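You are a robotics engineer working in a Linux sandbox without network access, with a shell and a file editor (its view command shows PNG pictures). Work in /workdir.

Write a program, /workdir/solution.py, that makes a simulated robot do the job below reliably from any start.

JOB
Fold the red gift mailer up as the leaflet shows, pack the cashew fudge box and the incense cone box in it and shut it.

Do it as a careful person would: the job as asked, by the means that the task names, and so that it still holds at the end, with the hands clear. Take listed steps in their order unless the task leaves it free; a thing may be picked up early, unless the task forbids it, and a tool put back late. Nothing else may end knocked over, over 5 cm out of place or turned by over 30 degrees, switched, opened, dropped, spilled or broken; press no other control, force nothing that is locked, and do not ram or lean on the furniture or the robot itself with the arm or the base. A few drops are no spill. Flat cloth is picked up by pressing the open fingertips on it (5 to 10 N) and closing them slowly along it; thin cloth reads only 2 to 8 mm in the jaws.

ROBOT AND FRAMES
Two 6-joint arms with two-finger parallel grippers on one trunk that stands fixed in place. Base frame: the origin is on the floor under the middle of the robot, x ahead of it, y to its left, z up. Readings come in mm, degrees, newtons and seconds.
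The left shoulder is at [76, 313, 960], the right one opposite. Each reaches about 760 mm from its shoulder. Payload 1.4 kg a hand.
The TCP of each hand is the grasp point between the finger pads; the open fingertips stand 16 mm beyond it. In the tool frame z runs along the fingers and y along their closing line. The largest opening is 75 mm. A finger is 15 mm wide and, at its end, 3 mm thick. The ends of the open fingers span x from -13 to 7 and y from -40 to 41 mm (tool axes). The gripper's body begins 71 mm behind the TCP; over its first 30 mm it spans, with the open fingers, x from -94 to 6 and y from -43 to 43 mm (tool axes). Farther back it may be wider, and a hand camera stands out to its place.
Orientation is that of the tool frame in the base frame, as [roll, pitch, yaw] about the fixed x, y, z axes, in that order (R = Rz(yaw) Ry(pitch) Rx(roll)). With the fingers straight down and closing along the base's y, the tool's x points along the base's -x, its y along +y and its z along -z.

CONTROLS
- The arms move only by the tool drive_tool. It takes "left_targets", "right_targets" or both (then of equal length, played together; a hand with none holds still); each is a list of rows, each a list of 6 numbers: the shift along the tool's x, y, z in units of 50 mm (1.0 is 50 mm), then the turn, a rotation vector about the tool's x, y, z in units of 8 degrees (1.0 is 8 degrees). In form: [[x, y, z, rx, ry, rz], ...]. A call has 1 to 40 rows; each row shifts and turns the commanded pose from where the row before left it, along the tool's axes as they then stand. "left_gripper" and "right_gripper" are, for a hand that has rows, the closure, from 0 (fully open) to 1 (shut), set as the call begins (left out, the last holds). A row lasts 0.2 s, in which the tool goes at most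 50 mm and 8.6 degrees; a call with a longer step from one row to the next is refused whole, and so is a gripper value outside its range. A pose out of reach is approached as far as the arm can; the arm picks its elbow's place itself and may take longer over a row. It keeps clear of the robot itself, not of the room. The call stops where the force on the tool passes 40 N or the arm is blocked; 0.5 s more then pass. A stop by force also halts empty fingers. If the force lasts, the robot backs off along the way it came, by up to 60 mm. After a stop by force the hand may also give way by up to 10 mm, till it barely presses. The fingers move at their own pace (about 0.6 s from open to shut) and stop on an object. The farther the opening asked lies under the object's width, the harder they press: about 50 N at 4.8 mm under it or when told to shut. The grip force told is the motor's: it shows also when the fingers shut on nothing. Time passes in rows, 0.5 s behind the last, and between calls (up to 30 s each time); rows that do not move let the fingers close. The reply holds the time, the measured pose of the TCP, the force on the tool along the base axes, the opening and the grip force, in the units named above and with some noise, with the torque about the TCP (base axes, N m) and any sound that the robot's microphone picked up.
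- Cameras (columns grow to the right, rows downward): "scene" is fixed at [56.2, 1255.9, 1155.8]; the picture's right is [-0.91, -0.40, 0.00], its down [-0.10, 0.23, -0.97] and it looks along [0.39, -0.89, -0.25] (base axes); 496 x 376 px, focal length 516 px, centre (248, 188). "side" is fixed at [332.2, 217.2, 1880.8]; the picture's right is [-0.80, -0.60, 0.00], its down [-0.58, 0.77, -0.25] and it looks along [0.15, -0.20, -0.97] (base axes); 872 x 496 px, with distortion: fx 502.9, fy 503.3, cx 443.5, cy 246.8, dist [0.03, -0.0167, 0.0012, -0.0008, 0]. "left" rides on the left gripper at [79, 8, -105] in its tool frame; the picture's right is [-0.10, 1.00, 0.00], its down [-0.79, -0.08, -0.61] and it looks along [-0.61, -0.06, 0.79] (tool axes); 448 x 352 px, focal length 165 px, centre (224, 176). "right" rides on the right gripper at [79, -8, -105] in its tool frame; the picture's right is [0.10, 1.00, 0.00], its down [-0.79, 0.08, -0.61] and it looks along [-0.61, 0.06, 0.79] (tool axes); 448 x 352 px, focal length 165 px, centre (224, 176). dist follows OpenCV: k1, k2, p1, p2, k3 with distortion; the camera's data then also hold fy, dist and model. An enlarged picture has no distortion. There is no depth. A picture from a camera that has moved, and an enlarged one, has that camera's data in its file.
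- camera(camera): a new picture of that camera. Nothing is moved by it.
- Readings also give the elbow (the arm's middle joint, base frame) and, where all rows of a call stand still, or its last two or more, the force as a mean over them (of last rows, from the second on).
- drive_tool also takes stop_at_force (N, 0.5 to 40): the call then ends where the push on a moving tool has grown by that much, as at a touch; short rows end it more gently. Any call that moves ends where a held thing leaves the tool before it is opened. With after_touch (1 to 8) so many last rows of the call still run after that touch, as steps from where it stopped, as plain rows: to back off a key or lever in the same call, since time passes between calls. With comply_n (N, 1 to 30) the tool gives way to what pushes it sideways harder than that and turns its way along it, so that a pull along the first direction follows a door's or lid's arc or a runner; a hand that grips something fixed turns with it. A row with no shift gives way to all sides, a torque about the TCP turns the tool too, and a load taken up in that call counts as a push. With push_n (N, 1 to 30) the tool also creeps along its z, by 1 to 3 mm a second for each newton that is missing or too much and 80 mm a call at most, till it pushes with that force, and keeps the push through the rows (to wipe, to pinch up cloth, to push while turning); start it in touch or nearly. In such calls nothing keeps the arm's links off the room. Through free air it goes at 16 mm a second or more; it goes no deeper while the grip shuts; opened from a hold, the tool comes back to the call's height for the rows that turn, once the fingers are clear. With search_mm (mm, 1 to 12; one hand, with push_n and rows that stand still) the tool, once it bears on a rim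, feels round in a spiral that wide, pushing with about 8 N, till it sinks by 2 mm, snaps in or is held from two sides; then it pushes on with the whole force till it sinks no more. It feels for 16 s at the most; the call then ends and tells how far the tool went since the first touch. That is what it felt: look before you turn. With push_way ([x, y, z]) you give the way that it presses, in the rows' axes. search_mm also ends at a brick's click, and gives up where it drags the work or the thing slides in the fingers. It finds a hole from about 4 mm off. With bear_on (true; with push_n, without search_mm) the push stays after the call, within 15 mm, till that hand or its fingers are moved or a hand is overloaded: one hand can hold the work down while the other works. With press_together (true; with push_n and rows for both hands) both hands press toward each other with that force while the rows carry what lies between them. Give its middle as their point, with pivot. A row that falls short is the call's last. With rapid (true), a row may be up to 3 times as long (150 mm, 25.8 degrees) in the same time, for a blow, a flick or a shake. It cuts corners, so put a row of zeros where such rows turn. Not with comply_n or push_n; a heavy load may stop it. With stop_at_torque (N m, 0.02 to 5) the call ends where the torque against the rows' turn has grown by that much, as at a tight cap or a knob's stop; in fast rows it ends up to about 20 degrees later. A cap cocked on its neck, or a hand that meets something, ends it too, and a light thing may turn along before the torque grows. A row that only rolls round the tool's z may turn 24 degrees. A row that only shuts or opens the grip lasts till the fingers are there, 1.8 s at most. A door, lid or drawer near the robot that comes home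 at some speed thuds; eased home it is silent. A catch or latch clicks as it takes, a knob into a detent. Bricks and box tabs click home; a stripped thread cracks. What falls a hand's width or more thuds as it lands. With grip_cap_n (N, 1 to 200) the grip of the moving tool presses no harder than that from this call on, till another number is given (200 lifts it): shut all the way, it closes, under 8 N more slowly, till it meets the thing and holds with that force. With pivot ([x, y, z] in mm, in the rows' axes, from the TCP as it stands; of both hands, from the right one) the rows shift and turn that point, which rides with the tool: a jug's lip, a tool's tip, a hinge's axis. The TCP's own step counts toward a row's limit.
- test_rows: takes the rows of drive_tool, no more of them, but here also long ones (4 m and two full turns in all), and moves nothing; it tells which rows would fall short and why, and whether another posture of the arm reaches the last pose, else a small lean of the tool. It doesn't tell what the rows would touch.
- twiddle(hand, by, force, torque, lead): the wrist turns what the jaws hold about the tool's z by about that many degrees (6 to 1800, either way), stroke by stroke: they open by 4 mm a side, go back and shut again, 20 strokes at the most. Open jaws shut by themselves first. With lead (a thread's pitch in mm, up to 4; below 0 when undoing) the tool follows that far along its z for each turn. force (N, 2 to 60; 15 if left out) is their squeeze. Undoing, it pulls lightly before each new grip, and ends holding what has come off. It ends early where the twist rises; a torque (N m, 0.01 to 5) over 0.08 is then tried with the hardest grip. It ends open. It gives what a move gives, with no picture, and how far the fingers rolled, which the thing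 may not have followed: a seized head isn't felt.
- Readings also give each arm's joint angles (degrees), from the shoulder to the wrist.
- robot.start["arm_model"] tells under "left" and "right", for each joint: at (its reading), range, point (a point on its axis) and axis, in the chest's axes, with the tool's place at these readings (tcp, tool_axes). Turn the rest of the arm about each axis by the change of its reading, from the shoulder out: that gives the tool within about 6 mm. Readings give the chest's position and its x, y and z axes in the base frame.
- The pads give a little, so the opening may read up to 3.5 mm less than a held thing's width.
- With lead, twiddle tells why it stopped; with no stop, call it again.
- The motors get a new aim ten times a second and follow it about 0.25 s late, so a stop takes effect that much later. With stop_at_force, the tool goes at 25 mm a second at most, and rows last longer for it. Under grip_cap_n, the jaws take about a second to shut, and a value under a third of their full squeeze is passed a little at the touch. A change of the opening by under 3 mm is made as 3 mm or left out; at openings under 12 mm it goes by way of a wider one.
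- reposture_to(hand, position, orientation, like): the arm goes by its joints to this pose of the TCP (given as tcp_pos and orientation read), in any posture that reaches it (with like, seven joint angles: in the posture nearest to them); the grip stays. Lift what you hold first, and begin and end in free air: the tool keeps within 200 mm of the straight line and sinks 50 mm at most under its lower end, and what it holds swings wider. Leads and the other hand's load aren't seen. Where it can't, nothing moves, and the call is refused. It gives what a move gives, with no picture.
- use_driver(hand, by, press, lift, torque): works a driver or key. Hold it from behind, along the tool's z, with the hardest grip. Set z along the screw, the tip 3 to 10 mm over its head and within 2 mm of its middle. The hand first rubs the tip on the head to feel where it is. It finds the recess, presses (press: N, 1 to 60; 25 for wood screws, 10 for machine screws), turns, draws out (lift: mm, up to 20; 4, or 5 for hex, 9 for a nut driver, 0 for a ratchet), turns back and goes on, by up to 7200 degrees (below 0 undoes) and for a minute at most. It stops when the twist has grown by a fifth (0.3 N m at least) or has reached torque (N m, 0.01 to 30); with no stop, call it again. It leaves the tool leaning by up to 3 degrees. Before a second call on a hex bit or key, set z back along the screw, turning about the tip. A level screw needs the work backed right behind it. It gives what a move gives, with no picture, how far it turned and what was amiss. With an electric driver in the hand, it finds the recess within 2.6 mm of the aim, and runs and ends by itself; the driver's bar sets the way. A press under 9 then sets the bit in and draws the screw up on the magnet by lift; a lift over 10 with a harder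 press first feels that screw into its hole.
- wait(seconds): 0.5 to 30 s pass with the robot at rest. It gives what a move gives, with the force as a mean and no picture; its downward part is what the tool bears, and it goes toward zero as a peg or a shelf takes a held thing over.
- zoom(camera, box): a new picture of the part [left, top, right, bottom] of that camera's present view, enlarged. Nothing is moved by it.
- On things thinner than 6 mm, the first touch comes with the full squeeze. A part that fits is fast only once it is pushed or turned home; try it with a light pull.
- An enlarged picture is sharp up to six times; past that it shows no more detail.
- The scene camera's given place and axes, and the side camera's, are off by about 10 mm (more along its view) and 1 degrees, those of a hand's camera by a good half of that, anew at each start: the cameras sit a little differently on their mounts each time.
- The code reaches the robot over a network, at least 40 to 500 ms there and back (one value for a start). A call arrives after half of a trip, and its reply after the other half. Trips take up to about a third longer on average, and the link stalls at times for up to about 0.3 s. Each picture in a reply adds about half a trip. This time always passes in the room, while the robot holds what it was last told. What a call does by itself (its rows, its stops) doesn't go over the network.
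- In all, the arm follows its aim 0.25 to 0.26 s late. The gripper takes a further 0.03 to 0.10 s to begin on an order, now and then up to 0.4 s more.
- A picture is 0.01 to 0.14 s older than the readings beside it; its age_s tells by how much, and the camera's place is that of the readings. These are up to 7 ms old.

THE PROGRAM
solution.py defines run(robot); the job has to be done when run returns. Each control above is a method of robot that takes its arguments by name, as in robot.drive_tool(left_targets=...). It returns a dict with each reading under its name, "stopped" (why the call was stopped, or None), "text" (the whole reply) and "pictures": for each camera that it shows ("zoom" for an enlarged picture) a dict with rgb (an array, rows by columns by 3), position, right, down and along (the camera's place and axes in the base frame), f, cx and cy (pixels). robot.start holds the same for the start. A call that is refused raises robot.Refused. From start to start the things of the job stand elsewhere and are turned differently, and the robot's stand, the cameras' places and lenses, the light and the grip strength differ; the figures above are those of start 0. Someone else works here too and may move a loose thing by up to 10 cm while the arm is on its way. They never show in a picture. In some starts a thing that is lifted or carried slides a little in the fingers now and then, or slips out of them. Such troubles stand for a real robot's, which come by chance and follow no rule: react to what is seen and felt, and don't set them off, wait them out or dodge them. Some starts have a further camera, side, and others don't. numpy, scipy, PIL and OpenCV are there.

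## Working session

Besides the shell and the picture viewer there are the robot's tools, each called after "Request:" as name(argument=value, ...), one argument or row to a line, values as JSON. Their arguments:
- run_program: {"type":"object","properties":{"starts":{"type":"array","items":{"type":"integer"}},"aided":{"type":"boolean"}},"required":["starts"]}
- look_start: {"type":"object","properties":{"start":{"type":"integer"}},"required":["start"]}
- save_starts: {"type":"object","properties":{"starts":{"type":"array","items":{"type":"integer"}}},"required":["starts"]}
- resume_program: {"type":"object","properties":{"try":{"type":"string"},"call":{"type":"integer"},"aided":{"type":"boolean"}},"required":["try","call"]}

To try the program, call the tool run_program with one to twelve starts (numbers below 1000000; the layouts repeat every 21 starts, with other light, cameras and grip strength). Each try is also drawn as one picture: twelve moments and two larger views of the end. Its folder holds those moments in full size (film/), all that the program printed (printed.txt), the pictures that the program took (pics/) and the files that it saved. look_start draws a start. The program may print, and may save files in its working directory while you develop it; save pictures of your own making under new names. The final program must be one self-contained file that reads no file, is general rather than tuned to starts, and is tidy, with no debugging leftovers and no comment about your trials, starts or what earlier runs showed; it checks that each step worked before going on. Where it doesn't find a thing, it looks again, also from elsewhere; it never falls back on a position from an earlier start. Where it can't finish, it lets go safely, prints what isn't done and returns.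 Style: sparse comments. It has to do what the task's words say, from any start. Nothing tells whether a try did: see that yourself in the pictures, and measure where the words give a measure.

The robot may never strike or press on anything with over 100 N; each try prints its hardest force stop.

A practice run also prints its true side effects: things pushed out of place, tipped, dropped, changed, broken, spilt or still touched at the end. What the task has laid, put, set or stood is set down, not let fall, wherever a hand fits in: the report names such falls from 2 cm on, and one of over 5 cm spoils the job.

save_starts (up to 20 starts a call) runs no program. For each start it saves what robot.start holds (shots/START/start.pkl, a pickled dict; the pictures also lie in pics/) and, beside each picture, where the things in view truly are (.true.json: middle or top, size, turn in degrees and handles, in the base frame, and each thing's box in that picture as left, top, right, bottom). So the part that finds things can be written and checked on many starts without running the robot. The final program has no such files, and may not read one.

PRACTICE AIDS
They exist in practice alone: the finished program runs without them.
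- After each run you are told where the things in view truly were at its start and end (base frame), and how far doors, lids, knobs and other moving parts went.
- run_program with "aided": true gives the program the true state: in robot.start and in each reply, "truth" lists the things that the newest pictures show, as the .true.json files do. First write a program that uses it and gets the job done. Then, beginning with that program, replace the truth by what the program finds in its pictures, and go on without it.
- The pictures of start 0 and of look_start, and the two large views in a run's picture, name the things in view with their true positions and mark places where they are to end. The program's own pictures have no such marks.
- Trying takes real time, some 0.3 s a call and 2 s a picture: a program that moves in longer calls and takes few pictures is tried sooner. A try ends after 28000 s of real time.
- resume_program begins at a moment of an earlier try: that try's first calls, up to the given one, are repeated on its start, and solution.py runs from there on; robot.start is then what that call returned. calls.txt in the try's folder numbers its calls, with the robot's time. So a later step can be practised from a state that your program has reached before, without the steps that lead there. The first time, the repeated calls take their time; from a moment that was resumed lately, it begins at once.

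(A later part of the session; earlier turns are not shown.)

```bash
cd /workdir && ls -la . src dev && wc -l src/*.py dev/*.py
```

```text
.:
total 72
drwxr-xr-x  8 agent agent  4096 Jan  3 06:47 .
drwxr-xr-x 22 root  root   4096 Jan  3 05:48 ..
drwxr-xr-x  2 agent agent  4096 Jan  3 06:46 dev
drwxr-xr-x  2 agent agent  4096 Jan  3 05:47 pics
drwxr-xr-x 28 agent agent  4096 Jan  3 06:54 runs
drwxr-xr-x 42 agent agent  4096 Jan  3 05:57 shots
-rw-r--r--  1 agent agent 34843 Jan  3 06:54 solution.py
drwxr-xr-x  2 agent agent  4096 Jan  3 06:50 src
drwxr-xr-x  3 agent agent  4096 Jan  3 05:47 start0

dev:
total 64
drwxr-xr-x 2 agent agent 4096 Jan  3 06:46 .
drwxr-xr-x 8 agent agent 4096 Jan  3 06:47 ..
-rw-r--r-- 1 agent agent 2040 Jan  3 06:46 aid.py
-rw-r--r-- 1 agent agent  859 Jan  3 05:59 aid0.py
-rw-r--r-- 1 agent agent 2733 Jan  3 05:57 base0.py
-rw-r--r-- 1 agent agent 2193 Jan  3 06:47 dry.py
-rw-r--r-- 1 agent agent 2959 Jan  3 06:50 geo.py
-rw-r--r-- 1 agent agent 1583 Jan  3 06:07 kin0.py
-rwxr-xr-x 1 agent agent  276 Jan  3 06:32 last.sh
-rw-r--r-- 1 agent agent  138 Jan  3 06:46 lib.py
-rw-r--r-- 1 agent agent 4247 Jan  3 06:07 model0.py
-rw-r--r-- 1 agent agent  653 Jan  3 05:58 mont.py
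-rw-r--r-- 1 agent agent  633 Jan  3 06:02 poses.pkl
-rw-r--r-- 1 agent agent  775 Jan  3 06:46 x0.py
-rw-r--r-- 1 agent agent  904 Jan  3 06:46 x1.py

src:
total 48
drwxr-xr-x 2 agent agent  4096 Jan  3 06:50 .
drwxr-xr-x 8 agent agent  4096 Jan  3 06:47 ..
-rw-r--r-- 1 agent agent  2114 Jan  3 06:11 a_core.py
-rw-r--r-- 1 agent agent 11250 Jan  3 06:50 b_arm.py
-rw-r--r-- 1 agent agent  3789 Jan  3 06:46 c_shape.py
-rw-r--r-- 1 agent agent  8790 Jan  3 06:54 d_sight.py
-rw-r--r-- 1 agent agent  5356 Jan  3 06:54 e_gauge.py
  107 src/a_core.py
  246 src/b_arm.py
   80 src/c_shape.py
  200 src/d_sight.py
  122 src/e_gauge.py
   31 dev/aid.py
   13 dev/aid0.py
   52 dev/base0.py
   34 dev/dry.py
   53 dev/geo.py
   30 dev/kin0.py
    3 dev/lib.py
   67 dev/model0.py
   11 dev/mont.py
   13 dev/x0.py
   15 dev/x1.py
 1077 total
```

```bash
cd /workdir && cat src/a_core.py src/b_arm.py src/c_shape.py
```

```text
import cv2
import numpy as np
from scipy.optimize import least_squares
from scipy.spatial.transform import Rotation

HANDS = ("left", "right")
EX, EY, EZ = np.eye(3)


class Failed(Exception):
    pass


# ---------------------------------------------------------------- geometry

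def vec(*a):
    return np.array(a if len(a) > 1 else a[0], float)


def norm(v):
    return np.linalg.norm(v, axis=-1)


def unit(v):
    v = vec(v)
    return v / np.maximum(norm(v), 1e-9)[..., None]


def sind(a):
    return np.sin(np.radians(a))


def cosd(a):
    return np.cos(np.radians(a))


def atand(y, x):
    return np.degrees(np.arctan2(y, x))


def wrap(a):
    return (a + 180) % 360 - 180


def rot(v):
    return Rotation.from_rotvec(np.radians(v)).as_matrix()


def rotvec(R):
    return np.degrees(Rotation.from_matrix(R).as_rotvec())


def about(axis, a):
    """Turn by a (degrees, may be an array) about coordinate axis 0, 1 or 2."""
    a = np.asarray(a, float)
    i, j = (axis + 1) % 3, (axis + 2) % 3
    R = np.zeros(a.shape + (3, 3))
    R[..., axis, axis] = 1
    R[..., i, i] = R[..., j, j] = cosd(a)
    R[..., j, i] = sind(a)
    R[..., i, j] = -R[..., j, i]
    return R


def pose(R=np.eye(3), p=(0, 0, 0)):
    p = vec(p)
    T = np.zeros(np.broadcast_shapes(R.shape[:-2], p.shape[:-1]) + (4, 4))
    T[..., :3, :3], T[..., :3, 3], T[..., 3, 3] = R, p, 1
    return T


def shift(*p):
    return pose(p=vec(*p))


def nudge(x):
    return pose(rot(x[3:6]), x[:3])


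def flat_pose(x, y, yaw, z=0.0):
    return pose(about(2, yaw), (x, y, z))


def yaw_of(T):
    return atand(T[1, 0], T[0, 0])


def inv(T):
    R = np.swapaxes(T[..., :3, :3], -1, -2)
    return pose(R, -(R @ T[..., :3, 3:])[..., 0])


def carry(T, P):
    return vec(P) @ T[:3, :3].T + T[:3, 3]


def blend(S, T, f):
    R = S[:3, :3] @ rot(f * rotvec(S[:3, :3].T @ T[:3, :3]))
    return pose(R, S[:3, 3] + f * (T[:3, 3] - S[:3, 3]))


def facing(z, x):
    """Tool axes with the fingers along z and their straight edge toward x."""
    z = unit(z)
    x = unit(vec(x) - z * (z @ vec(x)))
    return np.c_[x, np.cross(z, x), z]


# -------------------------------------------------------------------- arms

JOINTS = [0, 1, 3, 4, 5, 6]
LOWEST = vec(-140, -60, 24, -85, 6, -114)
HIGHEST = vec(165, 112, 168, 85, 174, 114)
STIFFNESS = vec(1.4, 1.4, 1.4, 0.175, 0.175, 0.175)  # N m per degree
FLANGE = vec([[0, 0, 1], [0, 1, 0], [-1, 0, 0]])
WRIST = vec(-44, 0, -166.3)
TIP = vec(0, 0, 16)

# Error model of an arm: base pose, joint zeros, play, sag and camera mount.
ERROR_MEAN = np.r_[np.zeros(12), 0, .1, .05, .15, .12, .2, 0, .02, .02, .35, .35, 0, np.zeros(6)]
ERROR_SPREAD = np.r_[8, 8, 8, 1, 1.2, 1, .7, 1.2, 1.2, 2.5, 2.5, 2.5,
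                     .15, .01, .01, .1, .1, .2, .001, .03, .03, .2, .2, .001, 7, 7, 9, .6, .6, .6]


class Arm:
    def __init__(self, name, model, chest):
        self.name = name
        self.side = 1 if name == "left" else -1
        self.root = vec(*model["point"][0][:2], model["point"][1][2]) + chest
        self.error = ERROR_MEAN.copy()
        self.trim = np.zeros(3)
        self.mount = np.eye(4)
        self.q = self.goal = self.sent = None
        self.way = np.zeros(6)
        self.bias = np.zeros(6)
        self.force = np.zeros(3)
        self.point = TIP
        self.opening = self.width = 75.0

    def chain(self, q):
        """Tool pose, joint points and joint axes of the ideal arm."""
        q = np.moveaxis(vec(q), -1, 0)
        R1 = about(2, -self.side * q[0])
        R2, R3, R4 = (R1 @ about(1, a) for a in (q[1], q[1] + q[2] - 90, q[1] + q[2] + q[3] - 90))
        R5 = R4 @ about(2, self.side * (q[4] - 90))
        R = R5 @ about(0, -self.side * q[5]) @ FLANGE
        shoulder = self.root + 20 * R1[..., 0]
        elbow = shoulder + 264 * R2[..., 2]
        cuff = elbow + R3 @ vec(245, 0, 60)
        wrist = cuff + 74 * R4[..., 0]
        points = np.stack([self.root + 0 * elbow, shoulder, elbow, cuff, wrist, wrist], -2)
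        axes = np.stack([-self.side * R1[..., 2], R1[..., 1], R1[..., 1], R1[..., 1],
                         self.side * R4[..., 2], -self.side * R5[..., 0]], -2)
        return pose(R, wrist - R @ WRIST), points, axes

    def solve(self, T):
        """Joint angles of the ideal arm; the elbow reads under its limit where T is too far."""
        R = T[..., :3, :3]
        w = T[..., :3, 3] + R @ WRIST - self.root
        turn = atand(w[..., 1], w[..., 0])
        L = about(2, -turn) @ R @ FLANGE.T
        pitch = atand(-L[..., 2, 0], L[..., 0, 0])
        swing = np.degrees(np.arcsin(np.clip(L[..., 1, 0], -1, 1)))
        roll = atand(-L[..., 1, 2], L[..., 1, 1])
        r = np.hypot(w[..., 0], w[..., 1]) - 20 - 74 * cosd(pitch)
        z = w[..., 2] + 74 * sind(pitch)
        fore = np.hypot(245, 60)
        c = (r * r + z * z - 264 ** 2 - fore ** 2) / (2 * 264 * fore)
        bend = np.degrees(np.arccos(np.clip(c, -1, 1)))
        q2 = atand(r, z) - atand(fore * sind(bend), 264 + fore * cosd(bend))
        q3 = bend + atand(60, 245)
        return np.stack([-self.side * turn, q2, q3 - 100 * np.maximum(c - 1, 0), pitch + 90 - q2 - q3,
                         90 + self.side * swing, -self.side * roll], -1)

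    def weight(self, q):
        """Torque of gravity on each joint."""
        T, P, X = self.chain(q)
        P = np.moveaxis(P, -2, 0)
        hand = T[..., :3, 3] + T[..., :3, :3] @ vec(-42, 0, -92)
        links = [(0, P[0]), (1.24, (P[1] + P[2]) / 2), (.85, (P[2] + P[3]) / 2),
                 (.46, (P[3] + 3 * P[4]) / 4), (.35, P[4]), (.55, hand)]
        arms = np.stack([sum(m * (c - P[i]) for m, c in links[i:]) for i in range(6)], -2)
        return 9.81e-3 * (X[..., 1] * arms[..., 0] - X[..., 0] * arms[..., 1])

    def slack(self, q, way, error):
        load = self.weight(q)
        play = np.tanh(load / 0.02)
        play[..., 0] = way
        return error[6:12] + error[12:18] * play + error[18:24] * load

    def footing(self, error):
        return shift(self.root) @ nudge(error[:6]) @ shift(-self.root)

    def model(self, q, way, error):
        return self.footing(error) @ self.chain(q + self.slack(q, way, error))[0]

    def tool(self, q=None):
        """Where the tool truly is at the motor angles q."""
        return shift(self.trim) @ self.model(self.q if q is None else q, 0, self.error)

    def angles(self, T):
        q = self.solve(inv(shift(self.trim) @ self.footing(self.error)) @ T)
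        return q - self.slack(q - self.error[6:12], 0, self.error)

    def eye(self, q=None):
        return self.tool(q) @ self.mount @ nudge(self.error[24:])

    def at(self, point=None):
        return carry(self.tool(), self.point if point is None else point)

    def lever(self, q, point):
        """Motion of a tool point (m) per radian of each joint."""
        T, P, X = self.chain(q)
        return np.cross(X, carry(T, point) - P) / 1000

    def friction(self, q):
        return vec(.37, .45 + .115 * abs(self.weight(q)[1]), 1, .9, .8, .7)

    def command(self, q, force):
        """Motor aims that hold q against friction while the tool pushes with force."""
        aim = q + self.way * self.friction(q) - vec(0, .25, 0, .1, 0, 0) + self.bias
        aim += self.lever(q, self.point) @ force / STIFFNESS
        return np.clip(aim, LOWEST - 2.5, HIGHEST + 2.5)

    def push(self):
        """Force that the tool exerts, from how far the three big joints trail their aims."""
        lag = (self.sent - self.q - self.way * self.friction(self.q) + vec(0, .25, 0, .1, 0, 0)) * STIFFNESS
        trust = 1 / (STIFFNESS * self.friction(self.q))
        return np.linalg.lstsq(self.lever(self.q, self.point) * trust[:, None], lag * trust, rcond=None)[0]


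def room_in_joints(q):
    return np.minimum(q - LOWEST, HIGHEST - q).min(-1)


class Body:
    """Moves both arms along true poses, making up for their friction and softness."""

    def __init__(self, robot):
        self.robot = robot
        start = robot.start
        self.arms = {h: Arm(h, start["arm_model"][h], np.round(start["chest position"])) for h in HANDS}
        self.left, self.right = self.arms.values()
        self.heard = ""
        self.read(start)
        for h, arm in self.arms.items():
            arm.goal = arm.sent = arm.q
            picture = start["pictures"][h]
            arm.mount = inv(arm.chain(arm.q)[0]) @ pose(facing(picture["along"], picture["right"]), picture["position"])

    def other(self, arm):
        return self.right if arm is self.left else self.left

    def read(self, reply):
        for h, arm in self.arms.items():
            R = Rotation.from_euler("xyz", reply[h + "_orientation"], degrees=True).as_matrix()
            arm.q = arm.solve(pose(R, reply[h + "_tcp_pos"]))
            arm.width = reply[h + "_gripper_width"]
        self.reply = reply

    def reposture(self, arm, q):
        T = arm.chain(q)[0]
        angles = Rotation.from_matrix(T[:3, :3]).as_euler("xyz", degrees=True)
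        self.read(self.robot.reposture_to(hand=arm.name, position=T[:3, 3].tolist(), orientation=angles.tolist(),
                                          like=np.insert(q, 2, 0).tolist()))
        arm.way = np.clip((q - arm.q) / arm.friction(q), -1, 1)
        arm.sent, arm.goal = q, arm.q

    def drive(self, plans, rest=0, **options):
        """plans: for each arm a list of (motor angles, force), one for each row."""
        count = max(1, max(len(p) for p in plans.values()) + rest)
        aims = {}
        for arm, plan in plans.items():
            aims[arm] = [arm.sent]
            for i in range(count):
                q, arm.force = plan[min(i, len(plan) - 1)] if plan else (arm.goal, arm.force)
                arm.way = np.clip(arm.way + (q - arm.goal) / 0.12, -1, 1)
                arm.bias *= np.exp(-np.abs(q - arm.goal) / 3)
                arm.goal = q
                aims[arm].append(arm.command(q, arm.force))
        rows = {arm: [] for arm in plans}
        for i in range(count):
            for parts in range(1, 40):
                steps = {}
                for arm in plans:
                    T = arm.chain(np.linspace(aims[arm][i], aims[arm][i + 1], parts + 1))[0]
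                    D = inv(T[:-1]) @ T[1:]
                    steps[arm] = np.c_[D[:, :3, 3] / 50, rotvec(D[:, :3, :3]) / 8]
                if all(norm(s.reshape(-1, 3)).max() < 0.99 for s in steps.values()):
                    break
            for arm in plans:
                rows[arm] += steps[arm].tolist()
        for arm in plans:
            arm.sent = aims[arm][-1]
        for i in range(0, len(rows[arm]), 40):
            call = dict(options)
            for arm in plans:
                call[arm.name + "_targets"] = rows[arm][i:i + 40]
                call[arm.name + "_gripper"] = float(np.clip(1 - arm.opening / 75, 0, 1))
            self.read(self.robot.drive_tool(**call))
            self.heard += self.reply["text"]
            if self.reply["stopped"] or "out of reach" in self.reply["text"]:
                for arm in plans:
                    arm.goal = arm.sent = arm.q
                    arm.way, arm.force = np.zeros(6), np.zeros(3)
                raise Failed("an arm was stopped: " + str(self.reply["stopped"] or "out of reach"))

    def track(self, arm, way, step=12.0, turn=6.0):
        """Rows through poses of the arm's working point; each is T or (T, force)."""
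        S, F = arm.tool(arm.goal) @ shift(arm.point), arm.force
        poses, forces = [], []
        for item in way:
            T, G = item if isinstance(item, tuple) else (item, np.zeros(3))
            n = int(np.ceil(max(norm(T[:3, 3] - S[:3, 3]) / step, norm(rotvec(S[:3, :3].T @ T[:3, :3])) / turn,
                                norm(G - F) / 2.5, 0.5)))
            for f in np.arange(1, n + 1) / n:
                poses.append(blend(S, T, f) @ shift(-arm.point))
                forces.append(F + f * (G - F))
            S, F = T, G
        q = arm.angles(np.array(poses))
        if room_in_joints(q).min() < -3:
            raise Failed(f"a move is beyond the {arm.name} arm's reach")
        return list(zip(q, forces))

    def move(self, arm, *way, step=12.0, turn=6.0, rest=0):
        self.drive({arm: self.track(arm, way, step, turn)}, rest)

    def swing(self, goals, rest=0):
        """Move by the joints through the given lists of angles."""
        plans = {}
        for arm, stops in goals.items():
            plans[arm], q = [], arm.goal
            for stop in stops:
                n = int(np.abs(stop - q).max() / 5) + 1
                plans[arm] += [(a, np.zeros(3)) for a in np.linspace(q, stop, n + 1)[1:]]
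                q = stop
        self.drive(plans, rest)

    def settle(self, arm, within=1.2, tries=4):
        for _ in range(tries):
            if norm(arm.at() - carry(arm.tool(arm.goal), arm.point)) < within:
                return
            miss = arm.goal - arm.q
            off = np.abs(miss) * norm(arm.lever(arm.q, arm.point)) * 17.5 > within / 2
            back = off & (miss * arm.way < 0.9 * np.abs(miss))
            arm.bias = np.where(back, 0, arm.bias + 0.8 * np.clip(miss, -1, 1) * off)
            arm.way = np.where(off, np.sign(miss), arm.way)
            self.drive({arm: []})

    def grip(self, arm, opening, rest=3, **options):
        arm.opening = opening
        self.drive({arm: []}, rest, **options)



# ------------------------------------------------------------------ shapes

CARD = 3.0
SIDES = {"L": -1, "R": 1}
WALLS = {"F": -1, "B": 1}


def cut_blank():
    """Panels as (parent, hinge point, hinge axis, outline); x runs along the box and y toward the lid."""
    def mirrored(half):
        return half + [(-x, y) for x, y in half[::-1]]

    ear = [(100.5, 65.3), (154, 65.3), (157.8, 69), (157.8, 106.3), (133, 120.3), (100.5, 122.3)]
    wing = [(92.8, 127.6), (100.2, 128.3), (109.5, 131.9), (118.5, 138.7), (128.5, 149.3), (138.6, 164.1),
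            (146.3, 177.8), (146.3, 218.3), (92.8, 237.3)]
    cuts = {
        "base": (None, (0, 0), (1, 0), mirrored([(103.2, -61.5), (103.2, 61.5)])),
        "F": ("base", (0, -61.5), (-1, 0),
              mirrored([(3, -114.5), (8, -118), (10.5, -124.5), (100.5, -124.5), (100.5, -61.5)])),
        "B": ("base", (0, 61.5), (1, 0), mirrored([(100.5, 61.5), (100.5, 124.6)])),
        "lid": ("B", (0, 124.6), (1, 0), mirrored([(92.8, 124.6), (92.8, 244.1)])),
        "tuck": ("lid", (0, 244.1), (1, 0),
                 mirrored([(87.8, 244.1), (87.8, 279), (86.2, 287.4), (81.4, 294.4), (74.4, 299.2), (66, 300.8)]))}
    for n, s in SIDES.items():
        for name, parent, hinge, outline in (
                ("earF", "F", 99.9, vec(ear) * (1, -1)), ("earB", "B", 99.9, ear), ("wing", "lid", 92, wing),
                ("outer", "base", 103.2, [(103.2, -62), (166.3, -63), (166.3, 63), (103.2, 62)]),
                ("top", "outer" + n, 166.3, [(166.3, -59), (173.2, -58.7), (173.2, 58.7), (166.3, 59)]),
                ("inner", "top" + n, 173.2, [(173.2, -58.7), (234.8, -56), (234.8, 56), (173.2, 58.7)])):
            cuts[name + n] = (parent, (s * hinge, 0), (0, -s), vec(outline) * (s, 1))
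    panels = {}
    for name, (parent, hinge, axis, outline) in cuts.items():
        outline = vec(outline)
        outline = outline[::int(np.sign(cv2.contourArea(np.float32(outline), True)))]
        panels[name] = (parent, vec(*hinge, 0), vec(*axis, 0), np.c_[outline, np.zeros(len(outline))])
    return panels


PANELS = cut_blank()
CREASES = list(PANELS)[1:]


def panel_poses(folds, place=np.eye(4)):
    poses = {None: place @ shift(0, 0, CARD / 2)}
    for name, (parent, hinge, axis, _) in PANELS.items():
        R = about(int(axis[1] != 0), axis.sum() * folds.get(name, 0))
        poses[name] = poses[parent] @ pose(R, hinge - R @ hinge)
    return poses


def block(xs, ys, zs):
    return vec([(x, y, z) for x in xs for y in ys for z in zs])


def rod(a, b, radius):
    R = facing(b - a, (.3, .5, .8))
    ring = radius * about(2, np.arange(0, 360, 45))[:, :, 0] @ R.T
    return np.r_[a + ring, b + ring]


def hand_parts(opening):
    """Corners of the convex parts of a hand, in the tool's frame."""
    cuts = [(16, -7, 3), (-6, -25, 5.5), (-27, -50, 13), (-46, -96, 22), (-65, -96, 23)]
    parts = [np.concatenate([block((x, 7), (s * opening / 2, s * (opening / 2 + y)), [z]) for z, x, y in pair])
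             for s in (-1, 1) for pair in zip(cuts, cuts[1:])]
    return parts + [block((-95, 7), (-43, 43), (-60, -82)), block((-93, -70), (-15, 15), (-82, -104)),
                    block((-15, 70), (-12, 12), (-124, -110)), block((68, 102), (-20, 20), (-133, -96))]


def arm_parts(arm, q, opening):
    T = arm.tool(q)
    ideal, P, X = arm.chain(q)
    wrist = carry(T, WRIST)
    swivel = T[:3, :3] @ ideal[:3, :3].T @ X[4] * arm.side
    return [carry(T, part) for part in hand_parts(opening)] + [
        rod(carry(T, (-44, 0, -82)), carry(T, (-44, 0, -195)), 31), rod(wrist + 30 * swivel, wrist + 98 * swivel, 35),
        rod(wrist + 45 * swivel, P[3], 28), rod(P[3] - 36 * X[3], P[3] + 36 * X[3], 35),
        rod(P[3], P[2] + 60 * np.cross(unit(P[3] - P[2]), X[2]), 32), rod(P[2], P[1], 42)]
```

```bash
cd /workdir && cat src/d_sight.py src/e_gauge.py
```

```text
# ------------------------------------------------------------------- sight

class Mailer:
    def __init__(self, place, folds=None):
        self.place = place
        self.folds = dict.fromkeys(CREASES, 0.0) | (folds or {})

    def bent(self, **folds):
        return Mailer(self.place, self.folds | folds)

    def poses(self):
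        return panel_poses(self.folds, self.place)


def rim_points():
    """Points along the panels' edges: the panel's number, the place and the edge's direction."""
    rows = []
    for i, (name, (_, _, _, outline)) in enumerate(PANELS.items()):
        for a, b in zip(outline, np.roll(outline, -1, 0)):
            n = max(1, int(norm(b - a) / 5))
            for p in a + np.outer(np.arange(n) + 0.5, b - a) / n:
                if abs(p[0]) < 234 or not 18 < abs(p[1]) < 46:
                    rows.append((i, p, unit(b - a)))
    return [np.array(column) for column in zip(*rows)]


RIM_PANEL, RIM, RIM_WAY = rim_points()


def on_panels(poses, panel, points, w=1):
    T = np.array([poses[name] for name in PANELS])[panel]
    return (T[:, :3, :3] @ points[..., None])[..., 0] + w * T[:, :3, 3]


def redness(rgb):
    r, g, b = np.moveaxis(rgb, -1, 0)
    return (r - 1.6 * g + 0.6 * np.minimum(b, g)) / (r + g + b + 30)


def sample(image, xy, outside=0):
    xy = np.float32(np.clip(xy, -9, 9999))
    return cv2.remap(image, xy.reshape(-1, xy.shape[-2], 2), None, cv2.INTER_LINEAR,
                     borderValue=outside).reshape(xy.shape[:-1] + image.shape[2:])


class View:
    def __init__(self, picture):
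        self.rgb = np.float32(picture["rgb"])
        self.f = picture["f"]
        self.centre = vec(picture["cx"], picture["cy"]) - 0.5
        self.T = pose(facing(picture["along"], picture["right"]), picture["position"])
        self.hidden = np.zeros(self.rgb.shape[:2], np.uint8)

    def project(self, P, T=None):
        d = carry(inv(self.T if T is None else T), P)
        return d[..., :2] / np.maximum(d[..., 2:], 1e-3) * self.f + self.centre

    def rays(self, xy):
        xy = (vec(xy) - self.centre) / self.f
        return np.concatenate([xy, np.ones_like(xy[..., :1])], -1) @ self.T[:3, :3].T

    def paint(self, image, corners, convex=False):
        """Fill a polygon or a convex body, cut off just ahead of the camera."""
        d = carry(inv(self.T), corners)
        ahead = d[:, 2] > 8
        if not ahead.all():
            pairs = np.argwhere(np.outer(ahead, ~ahead)) if convex else [(i - 1, i) for i in range(len(d))]
            kept = []
            for i, j in pairs:
                if ahead[i]:
                    kept.append(d[i])
                if ahead[i] != ahead[j]:
                    kept.append(d[i] + (d[j] - d[i]) * (8 - d[i, 2]) / (d[j, 2] - d[i, 2]))
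            d = vec(kept)
        if len(d):
            xy = np.int32(8 * (d[:, :2] / d[:, 2:] * self.f + self.centre))
            cv2.fillPoly(image, [cv2.convexHull(xy) if convex else xy], 255, shift=3)

    def hide(self, parts, margin):
        self.hidden[:] = 0
        for part in parts:
            self.paint(self.hidden, part, convex=True)
        self.hidden = cv2.dilate(self.hidden, np.ones((2 * margin + 1,) * 2, np.uint8))

    def sees(self, xy):
        return sample(self.hidden, xy, 255) == 0

    def rim(self, poses):
        """The outer one of the two edges of each cut, with its pixel and outward direction."""
        faces = [RIM + (0, 0, z) for z in (CARD / 2, -CARD / 2)]
        P = [on_panels(poses, RIM_PANEL, p) for p in faces]
        x = [self.project(p) for p in P]
        along = unit(self.project(P[0] + on_panels(poses, RIM_PANEL, RIM_WAY, 0)) - x[0])
        n = along[:, ::-1] * (1, -1)
        out = self.project(P[0] + on_panels(poses, RIM_PANEL, np.cross(RIM_WAY, EZ), 0)) - x[0]
        n *= np.sign((out * n).sum(1))[:, None]
        upper = (((x[0] - x[1]) * n).sum(1) > 0)[:, None]
        return np.where(upper, *faces), np.where(upper, *x), n

    def match_outline(self, poses, reach):
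        """Pair points of the mailer's silhouette with the nearest end of the red."""
        shape = np.zeros_like(self.hidden)
        for name, panel in PANELS.items():
            self.paint(shape, carry(poses[name], panel[3]))
        local, x, n = self.rim(poses)
        probes = x[:, None] + vec(2, 4, 6)[:, None] * n[:, None]
        chosen = np.flatnonzero(self.sees(x) & (sample(shape, probes) < 128).all(1))
        if not len(chosen):
            return RIM_PANEL[chosen], local[chosen], x[chosen], n[chosen], 0
        x, n = x[chosen], n[chosen]
        s = np.arange(-reach - 3, reach + 3.01, 0.5)
        line = x[:, None] + s[:, None] * n[:, None]
        rgb, seen = sample(self.rgb, line), self.sees(line)
        red, green, level = redness(rgb), rgb[..., 1], rgb @ (1, -1.6, 0.6)
        drop = np.maximum(level[:, :-2] - level[:, 2:], 0)
        score = drop[:, 5:-5] * ((red[:, 2:-10] > 0.17) & (red[:, 10:-2] < 0.12) & seen[:, :-12] & seen[:, 12:]
                                 & (green[:, 12:] > 1.1 * green[:, :-12]))
        k = (score * (1 - 0.5 * (s[6:-6] / reach) ** 2)).argmax(1)
        rows = np.arange(len(k))
        weight = drop[rows[:, None], k[:, None] + np.arange(2, 9)] ** 2 + 1e-9
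        found = x + (s[k + 6] + 0.5 * weight @ np.arange(-3, 4) / weight.sum(1))[:, None] * n
        ok = score[rows, k] > 3
        return RIM_PANEL[chosen][ok], local[chosen][ok], found[ok], n[ok], len(chosen)


def robust_step(miss, x, spread, scale):
    """One Gauss-Newton step with outliers weighed down and x held to zero within spread."""
    e = miss(x)
    J = np.stack([(miss(x + d) - e) / 0.01 for d in 0.01 * np.eye(len(x))], -1)
    step = np.zeros(len(x))
    for wide in (8, 4, 2, 1, 1, 1):
        w = 1 / ((wide * scale) ** 2 + (e + J @ step) ** 2)
        H = J.T @ (J * w[:, None]) + np.diag(spread ** -2.0)
        step = -np.linalg.solve(H, J.T @ (w * e) + x / spread ** 2)
    return x + step, H, e + J @ step


def locate_camera(view, mailer, reaches=(24, 18, 12, 8, 5, 3, 3)):
    """Correct a view's pose by the mailer; tells how well that pins it, or None."""
    poses, guess, x = mailer.poses(), view.T, np.zeros(6)
    for reach in reaches:
        panel, local, found, n, sought = view.match_outline(poses, reach)
        if len(panel) < 40:
            break
        P = on_panels(poses, panel, local)
        x, H, e = robust_step(lambda d: ((view.project(P, guess @ nudge(d)) - found) * n).sum(1),
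                              x, vec(20, 20, 20, 5, 5, 5), reach / 8)
        view.T = guess @ nudge(x)
    else:
        if (np.abs(e) < 1).sum() > max(60, 0.6 * sought):
            return H
    view.T = guess


def table_grid(z, cell):
    x, y = np.meshgrid(np.arange(0, 1000, cell), np.arange(-700, 900, cell))
    return np.stack([x, y, z + 0 * x], -1)


def spot_blank(view, z, cell=8):
    """The flat blank's rough place in one view, and how well it fits."""
    grid = table_grid(z, cell)
    xy = view.project(grid)
    red = np.float32(view.sees(xy) * np.where(redness(sample(view.rgb, xy)) > 0.16, 1, -1))
    half, best = 350 // cell, (0, None)
    for yaw in range(0, 360, 5):
        shape = np.zeros((2 * half + 1,) * 2, np.float32)
        for panel in PANELS.values():
            cv2.fillPoly(shape, [np.int32(8 * ((panel[3] @ about(2, yaw).T)[:, :2] / cell + half))], 1, shift=3)
        pattern = 2 * shape - cv2.dilate(shape, cv2.getStructuringElement(cv2.MORPH_ELLIPSE, (11, 11)))
        score = cv2.filter2D(red, -1, pattern / np.abs(pattern).sum(), borderType=cv2.BORDER_CONSTANT)
        at = np.unravel_index(score.argmax(), score.shape)
        if score[at] > best[0]:
            best = score[at], flat_pose(*grid[at][:2], yaw, z)
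    return best


APEX = vec([(0, -38.5, 16), (0, 38.5, 16)])


def find_fingertips(views, mount):
    """Pixels of the open fingers' ends, which stay dark whatever passes behind them."""
    bright = np.quantile([view.rgb @ (1, 0, -0.8) for view in views], 0.6, axis=0).astype(np.float32)
    view, tips = views[0], []
    for apex in APEX:
        x = view.project(apex, mount)
        ahead = unit(x - view.project(apex + (0, apex[1] / 12, -20), mount))
        a, b = np.meshgrid(np.arange(-28, 28, 0.25), np.arange(-34, 20, 0.25))
        xy = x + a[..., None] * ahead[::-1] * (1, -1) + b[..., None] * ahead
        patch = sample(bright, xy)
        dark = np.uint8(patch < (np.quantile(patch, 0.04) + np.quantile(patch, 0.55)) / 2)
        labels = cv2.connectedComponents(dark)[1]
        finger = labels == 1 + np.bincount(labels[0], minlength=2)[1:].argmax()
        if not finger.any() or finger[-1].any():
            return None
        end = b[finger].max()
        tips.append(xy[finger & (b > end - 2)].mean(0) + 0.75 * ahead)
    return vec(tips)


# ------------------------------------------------------------- calibration

PARK = vec(0, -25, 110, 72, 90, 0)
DIRECTIONS = unit(np.random.default_rng(0).normal(size=(400, 3)))


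def gap_between(parts, others):
    low = vec([(p @ DIRECTIONS.T).min(0) for p in parts])
    high = vec([(p @ DIRECTIONS.T).max(0) for p in others])
    return (low[:, None] - high).max(2).min()


def take_view(body, arm, margin=4):
    view = View(body.robot.camera(camera=arm.name)["pictures"][arm.name])
    view.T = arm.eye()
    other = body.other(arm)
    view.hide([carry(arm.tool(), part) for part in hand_parts(arm.width)[:-2]]
              + arm_parts(arm, arm.q, arm.width)[-6:] + arm_parts(other, other.q, other.width), margin)
    return view


def viewpoints(arm, mailer, lens, count):
    """Postures, as unlike as may be, from which the hand's camera sees the blank."""
    table = mailer.place[2, 3]
    hull = np.r_[block((-96, 7), (-60, 60), (-82, 16)), block([102], (-20, 20), (-133, -96))]

    def safe(q):
        T = arm.chain(q)[0]
        P = hull @ np.swapaxes(T[..., :3, :3], -1, -2) + T[..., None, :3, 3]
        x, y, z = np.moveaxis(P, -1, 0)
        return ((z > table + 70) & (x < 590) & (arm.side * y > -120) & ((x > 190) | (z > arm.root[2] + 40))).all(-1)

    q = np.random.default_rng(1).uniform((-45, 0, 32, 0, 40, -105), (70, 85, 140, 80, 140, 105), (20000, 6))
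    q = q[safe(q) & (arm.chain(q)[0][:, 2, 3] < table + 190)]
    rim = carry(mailer.place, RIM[::12])
    eyes = arm.chain(q)[0] @ arm.mount
    worth = vec([lens.sees(lens.project(rim, T)).mean() - norm(rim - T[:3, 3]).mean() / 1500 for T in eyes])
    q = q[np.argsort(-worth)[:len(q) // 3]]
    tour = [arm.goal]
    for _ in range(count):
        novelty = norm((q[:, None] - tour) / (30, 30, 40, 25, 25, 70)).min(1)
        tour += [next((stop for stop in q[np.argsort(-novelty)] if safe(np.linspace(tour[-1], stop, 12)[1:]).all()),
                      tour[-1])]
    return tour[1:]


class Gauge:
    """Learns the true geometry of the arms from what their cameras see of the blank."""

    def __init__(self, body):
        self.body = body
        self.places = []
        self.sights = {arm: [] for arm in body.arms.values()}
        self.tips = {}

    def note(self, arm, view, mailer):
        H = locate_camera(view, mailer)
        if H is not None:
            doubt = 6 * np.linalg.inv(H) + np.diag(vec(.5, .5, .5, .15, .15, .15) ** 2)
            self.sights[arm].append((arm.q, arm.way[0], len(self.places) - 1, inv(mailer.place) @ view.T,
                                     np.linalg.cholesky(np.linalg.inv(doubt)).T))
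        return H is not None

    def misfit(self, arm, error, places):
        out = [(error - ERROR_MEAN) / ERROR_SPREAD]
        if self.sights[arm]:
            q, way, which, seen, weight = (np.array(column) for column in zip(*self.sights[arm]))
            D = inv(places[which] @ seen) @ arm.model(q, way, error) @ arm.mount @ nudge(error[24:])
            out.append((weight @ np.c_[D[:, :3, 3], rotvec(D[:, :3, :3])][..., None]).ravel())
        if arm in self.tips:
            lens, pixels = self.tips[arm]
            out.append((lens.project(APEX, arm.mount @ nudge(error[24:])) - pixels).ravel() / 0.25)
        return np.concatenate(out)

    def solve(self):
        """Fit both arms and the places where the blank has lain; gives its present place."""
        arms, n = list(self.sights), len(ERROR_MEAN)

        def places(x):
            return np.array([flat_pose(*p) for p in x[2 * n:].reshape(-1, 4)])

        def misfit(x):
            return np.concatenate([self.misfit(arm, x[i * n:i * n + n], places(x)) for i, arm in enumerate(arms)])

        x = np.concatenate([arm.error for arm in arms] + [(*T[:2, 3], yaw_of(T), T[2, 3]) for T in self.places])
        x = least_squares(misfit, x, loss="soft_l1", f_scale=3, x_scale="jac", max_nfev=10, ftol=1e-3).x
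        for i, arm in enumerate(arms):
            arm.error = x[i * n:i * n + n]
        self.places = list(places(x))
        return self.places[-1]

    def tour(self, arm, mailer, lens, count):
        views = []
        for q in viewpoints(arm, mailer, lens, count):
            self.body.swing({arm: [q]}, rest=1)
            views.append(take_view(self.body, arm, 12))
            if self.note(arm, views[-1], mailer) and len(self.sights[arm]) in (2, 4):
                mailer.place = self.solve()
        self.solve()
        tips = find_fingertips(views, arm.mount @ nudge(arm.error[24:]))
        if tips is not None:
            self.tips[arm] = lens, tips
        self.body.swing({arm: [np.r_[arm.goal[0], PARK[1:]], PARK]})
        mailer.place = self.solve()

    def calibrate(self):
        body = self.body
        arms = sorted(body.arms.values(), key=lambda arm: arm.side * arm.at()[1])
        for arm in arms:
            body.reposture(arm, PARK)
        lenses = {arm: take_view(body, arm, 12) for arm in arms}
        score, place = max((spot_blank(view, 740) for view in lenses.values()), key=lambda found: found[0])
        mailer = Mailer(place)
        self.places.append(place)
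        for arm in body.arms.values():
            self.note(arm, lenses[arm], mailer)
        mailer.place = self.solve()
        for arm in body.arms.values():
            self.tour(arm, mailer, lenses[arm], 10)
        return mailer
```

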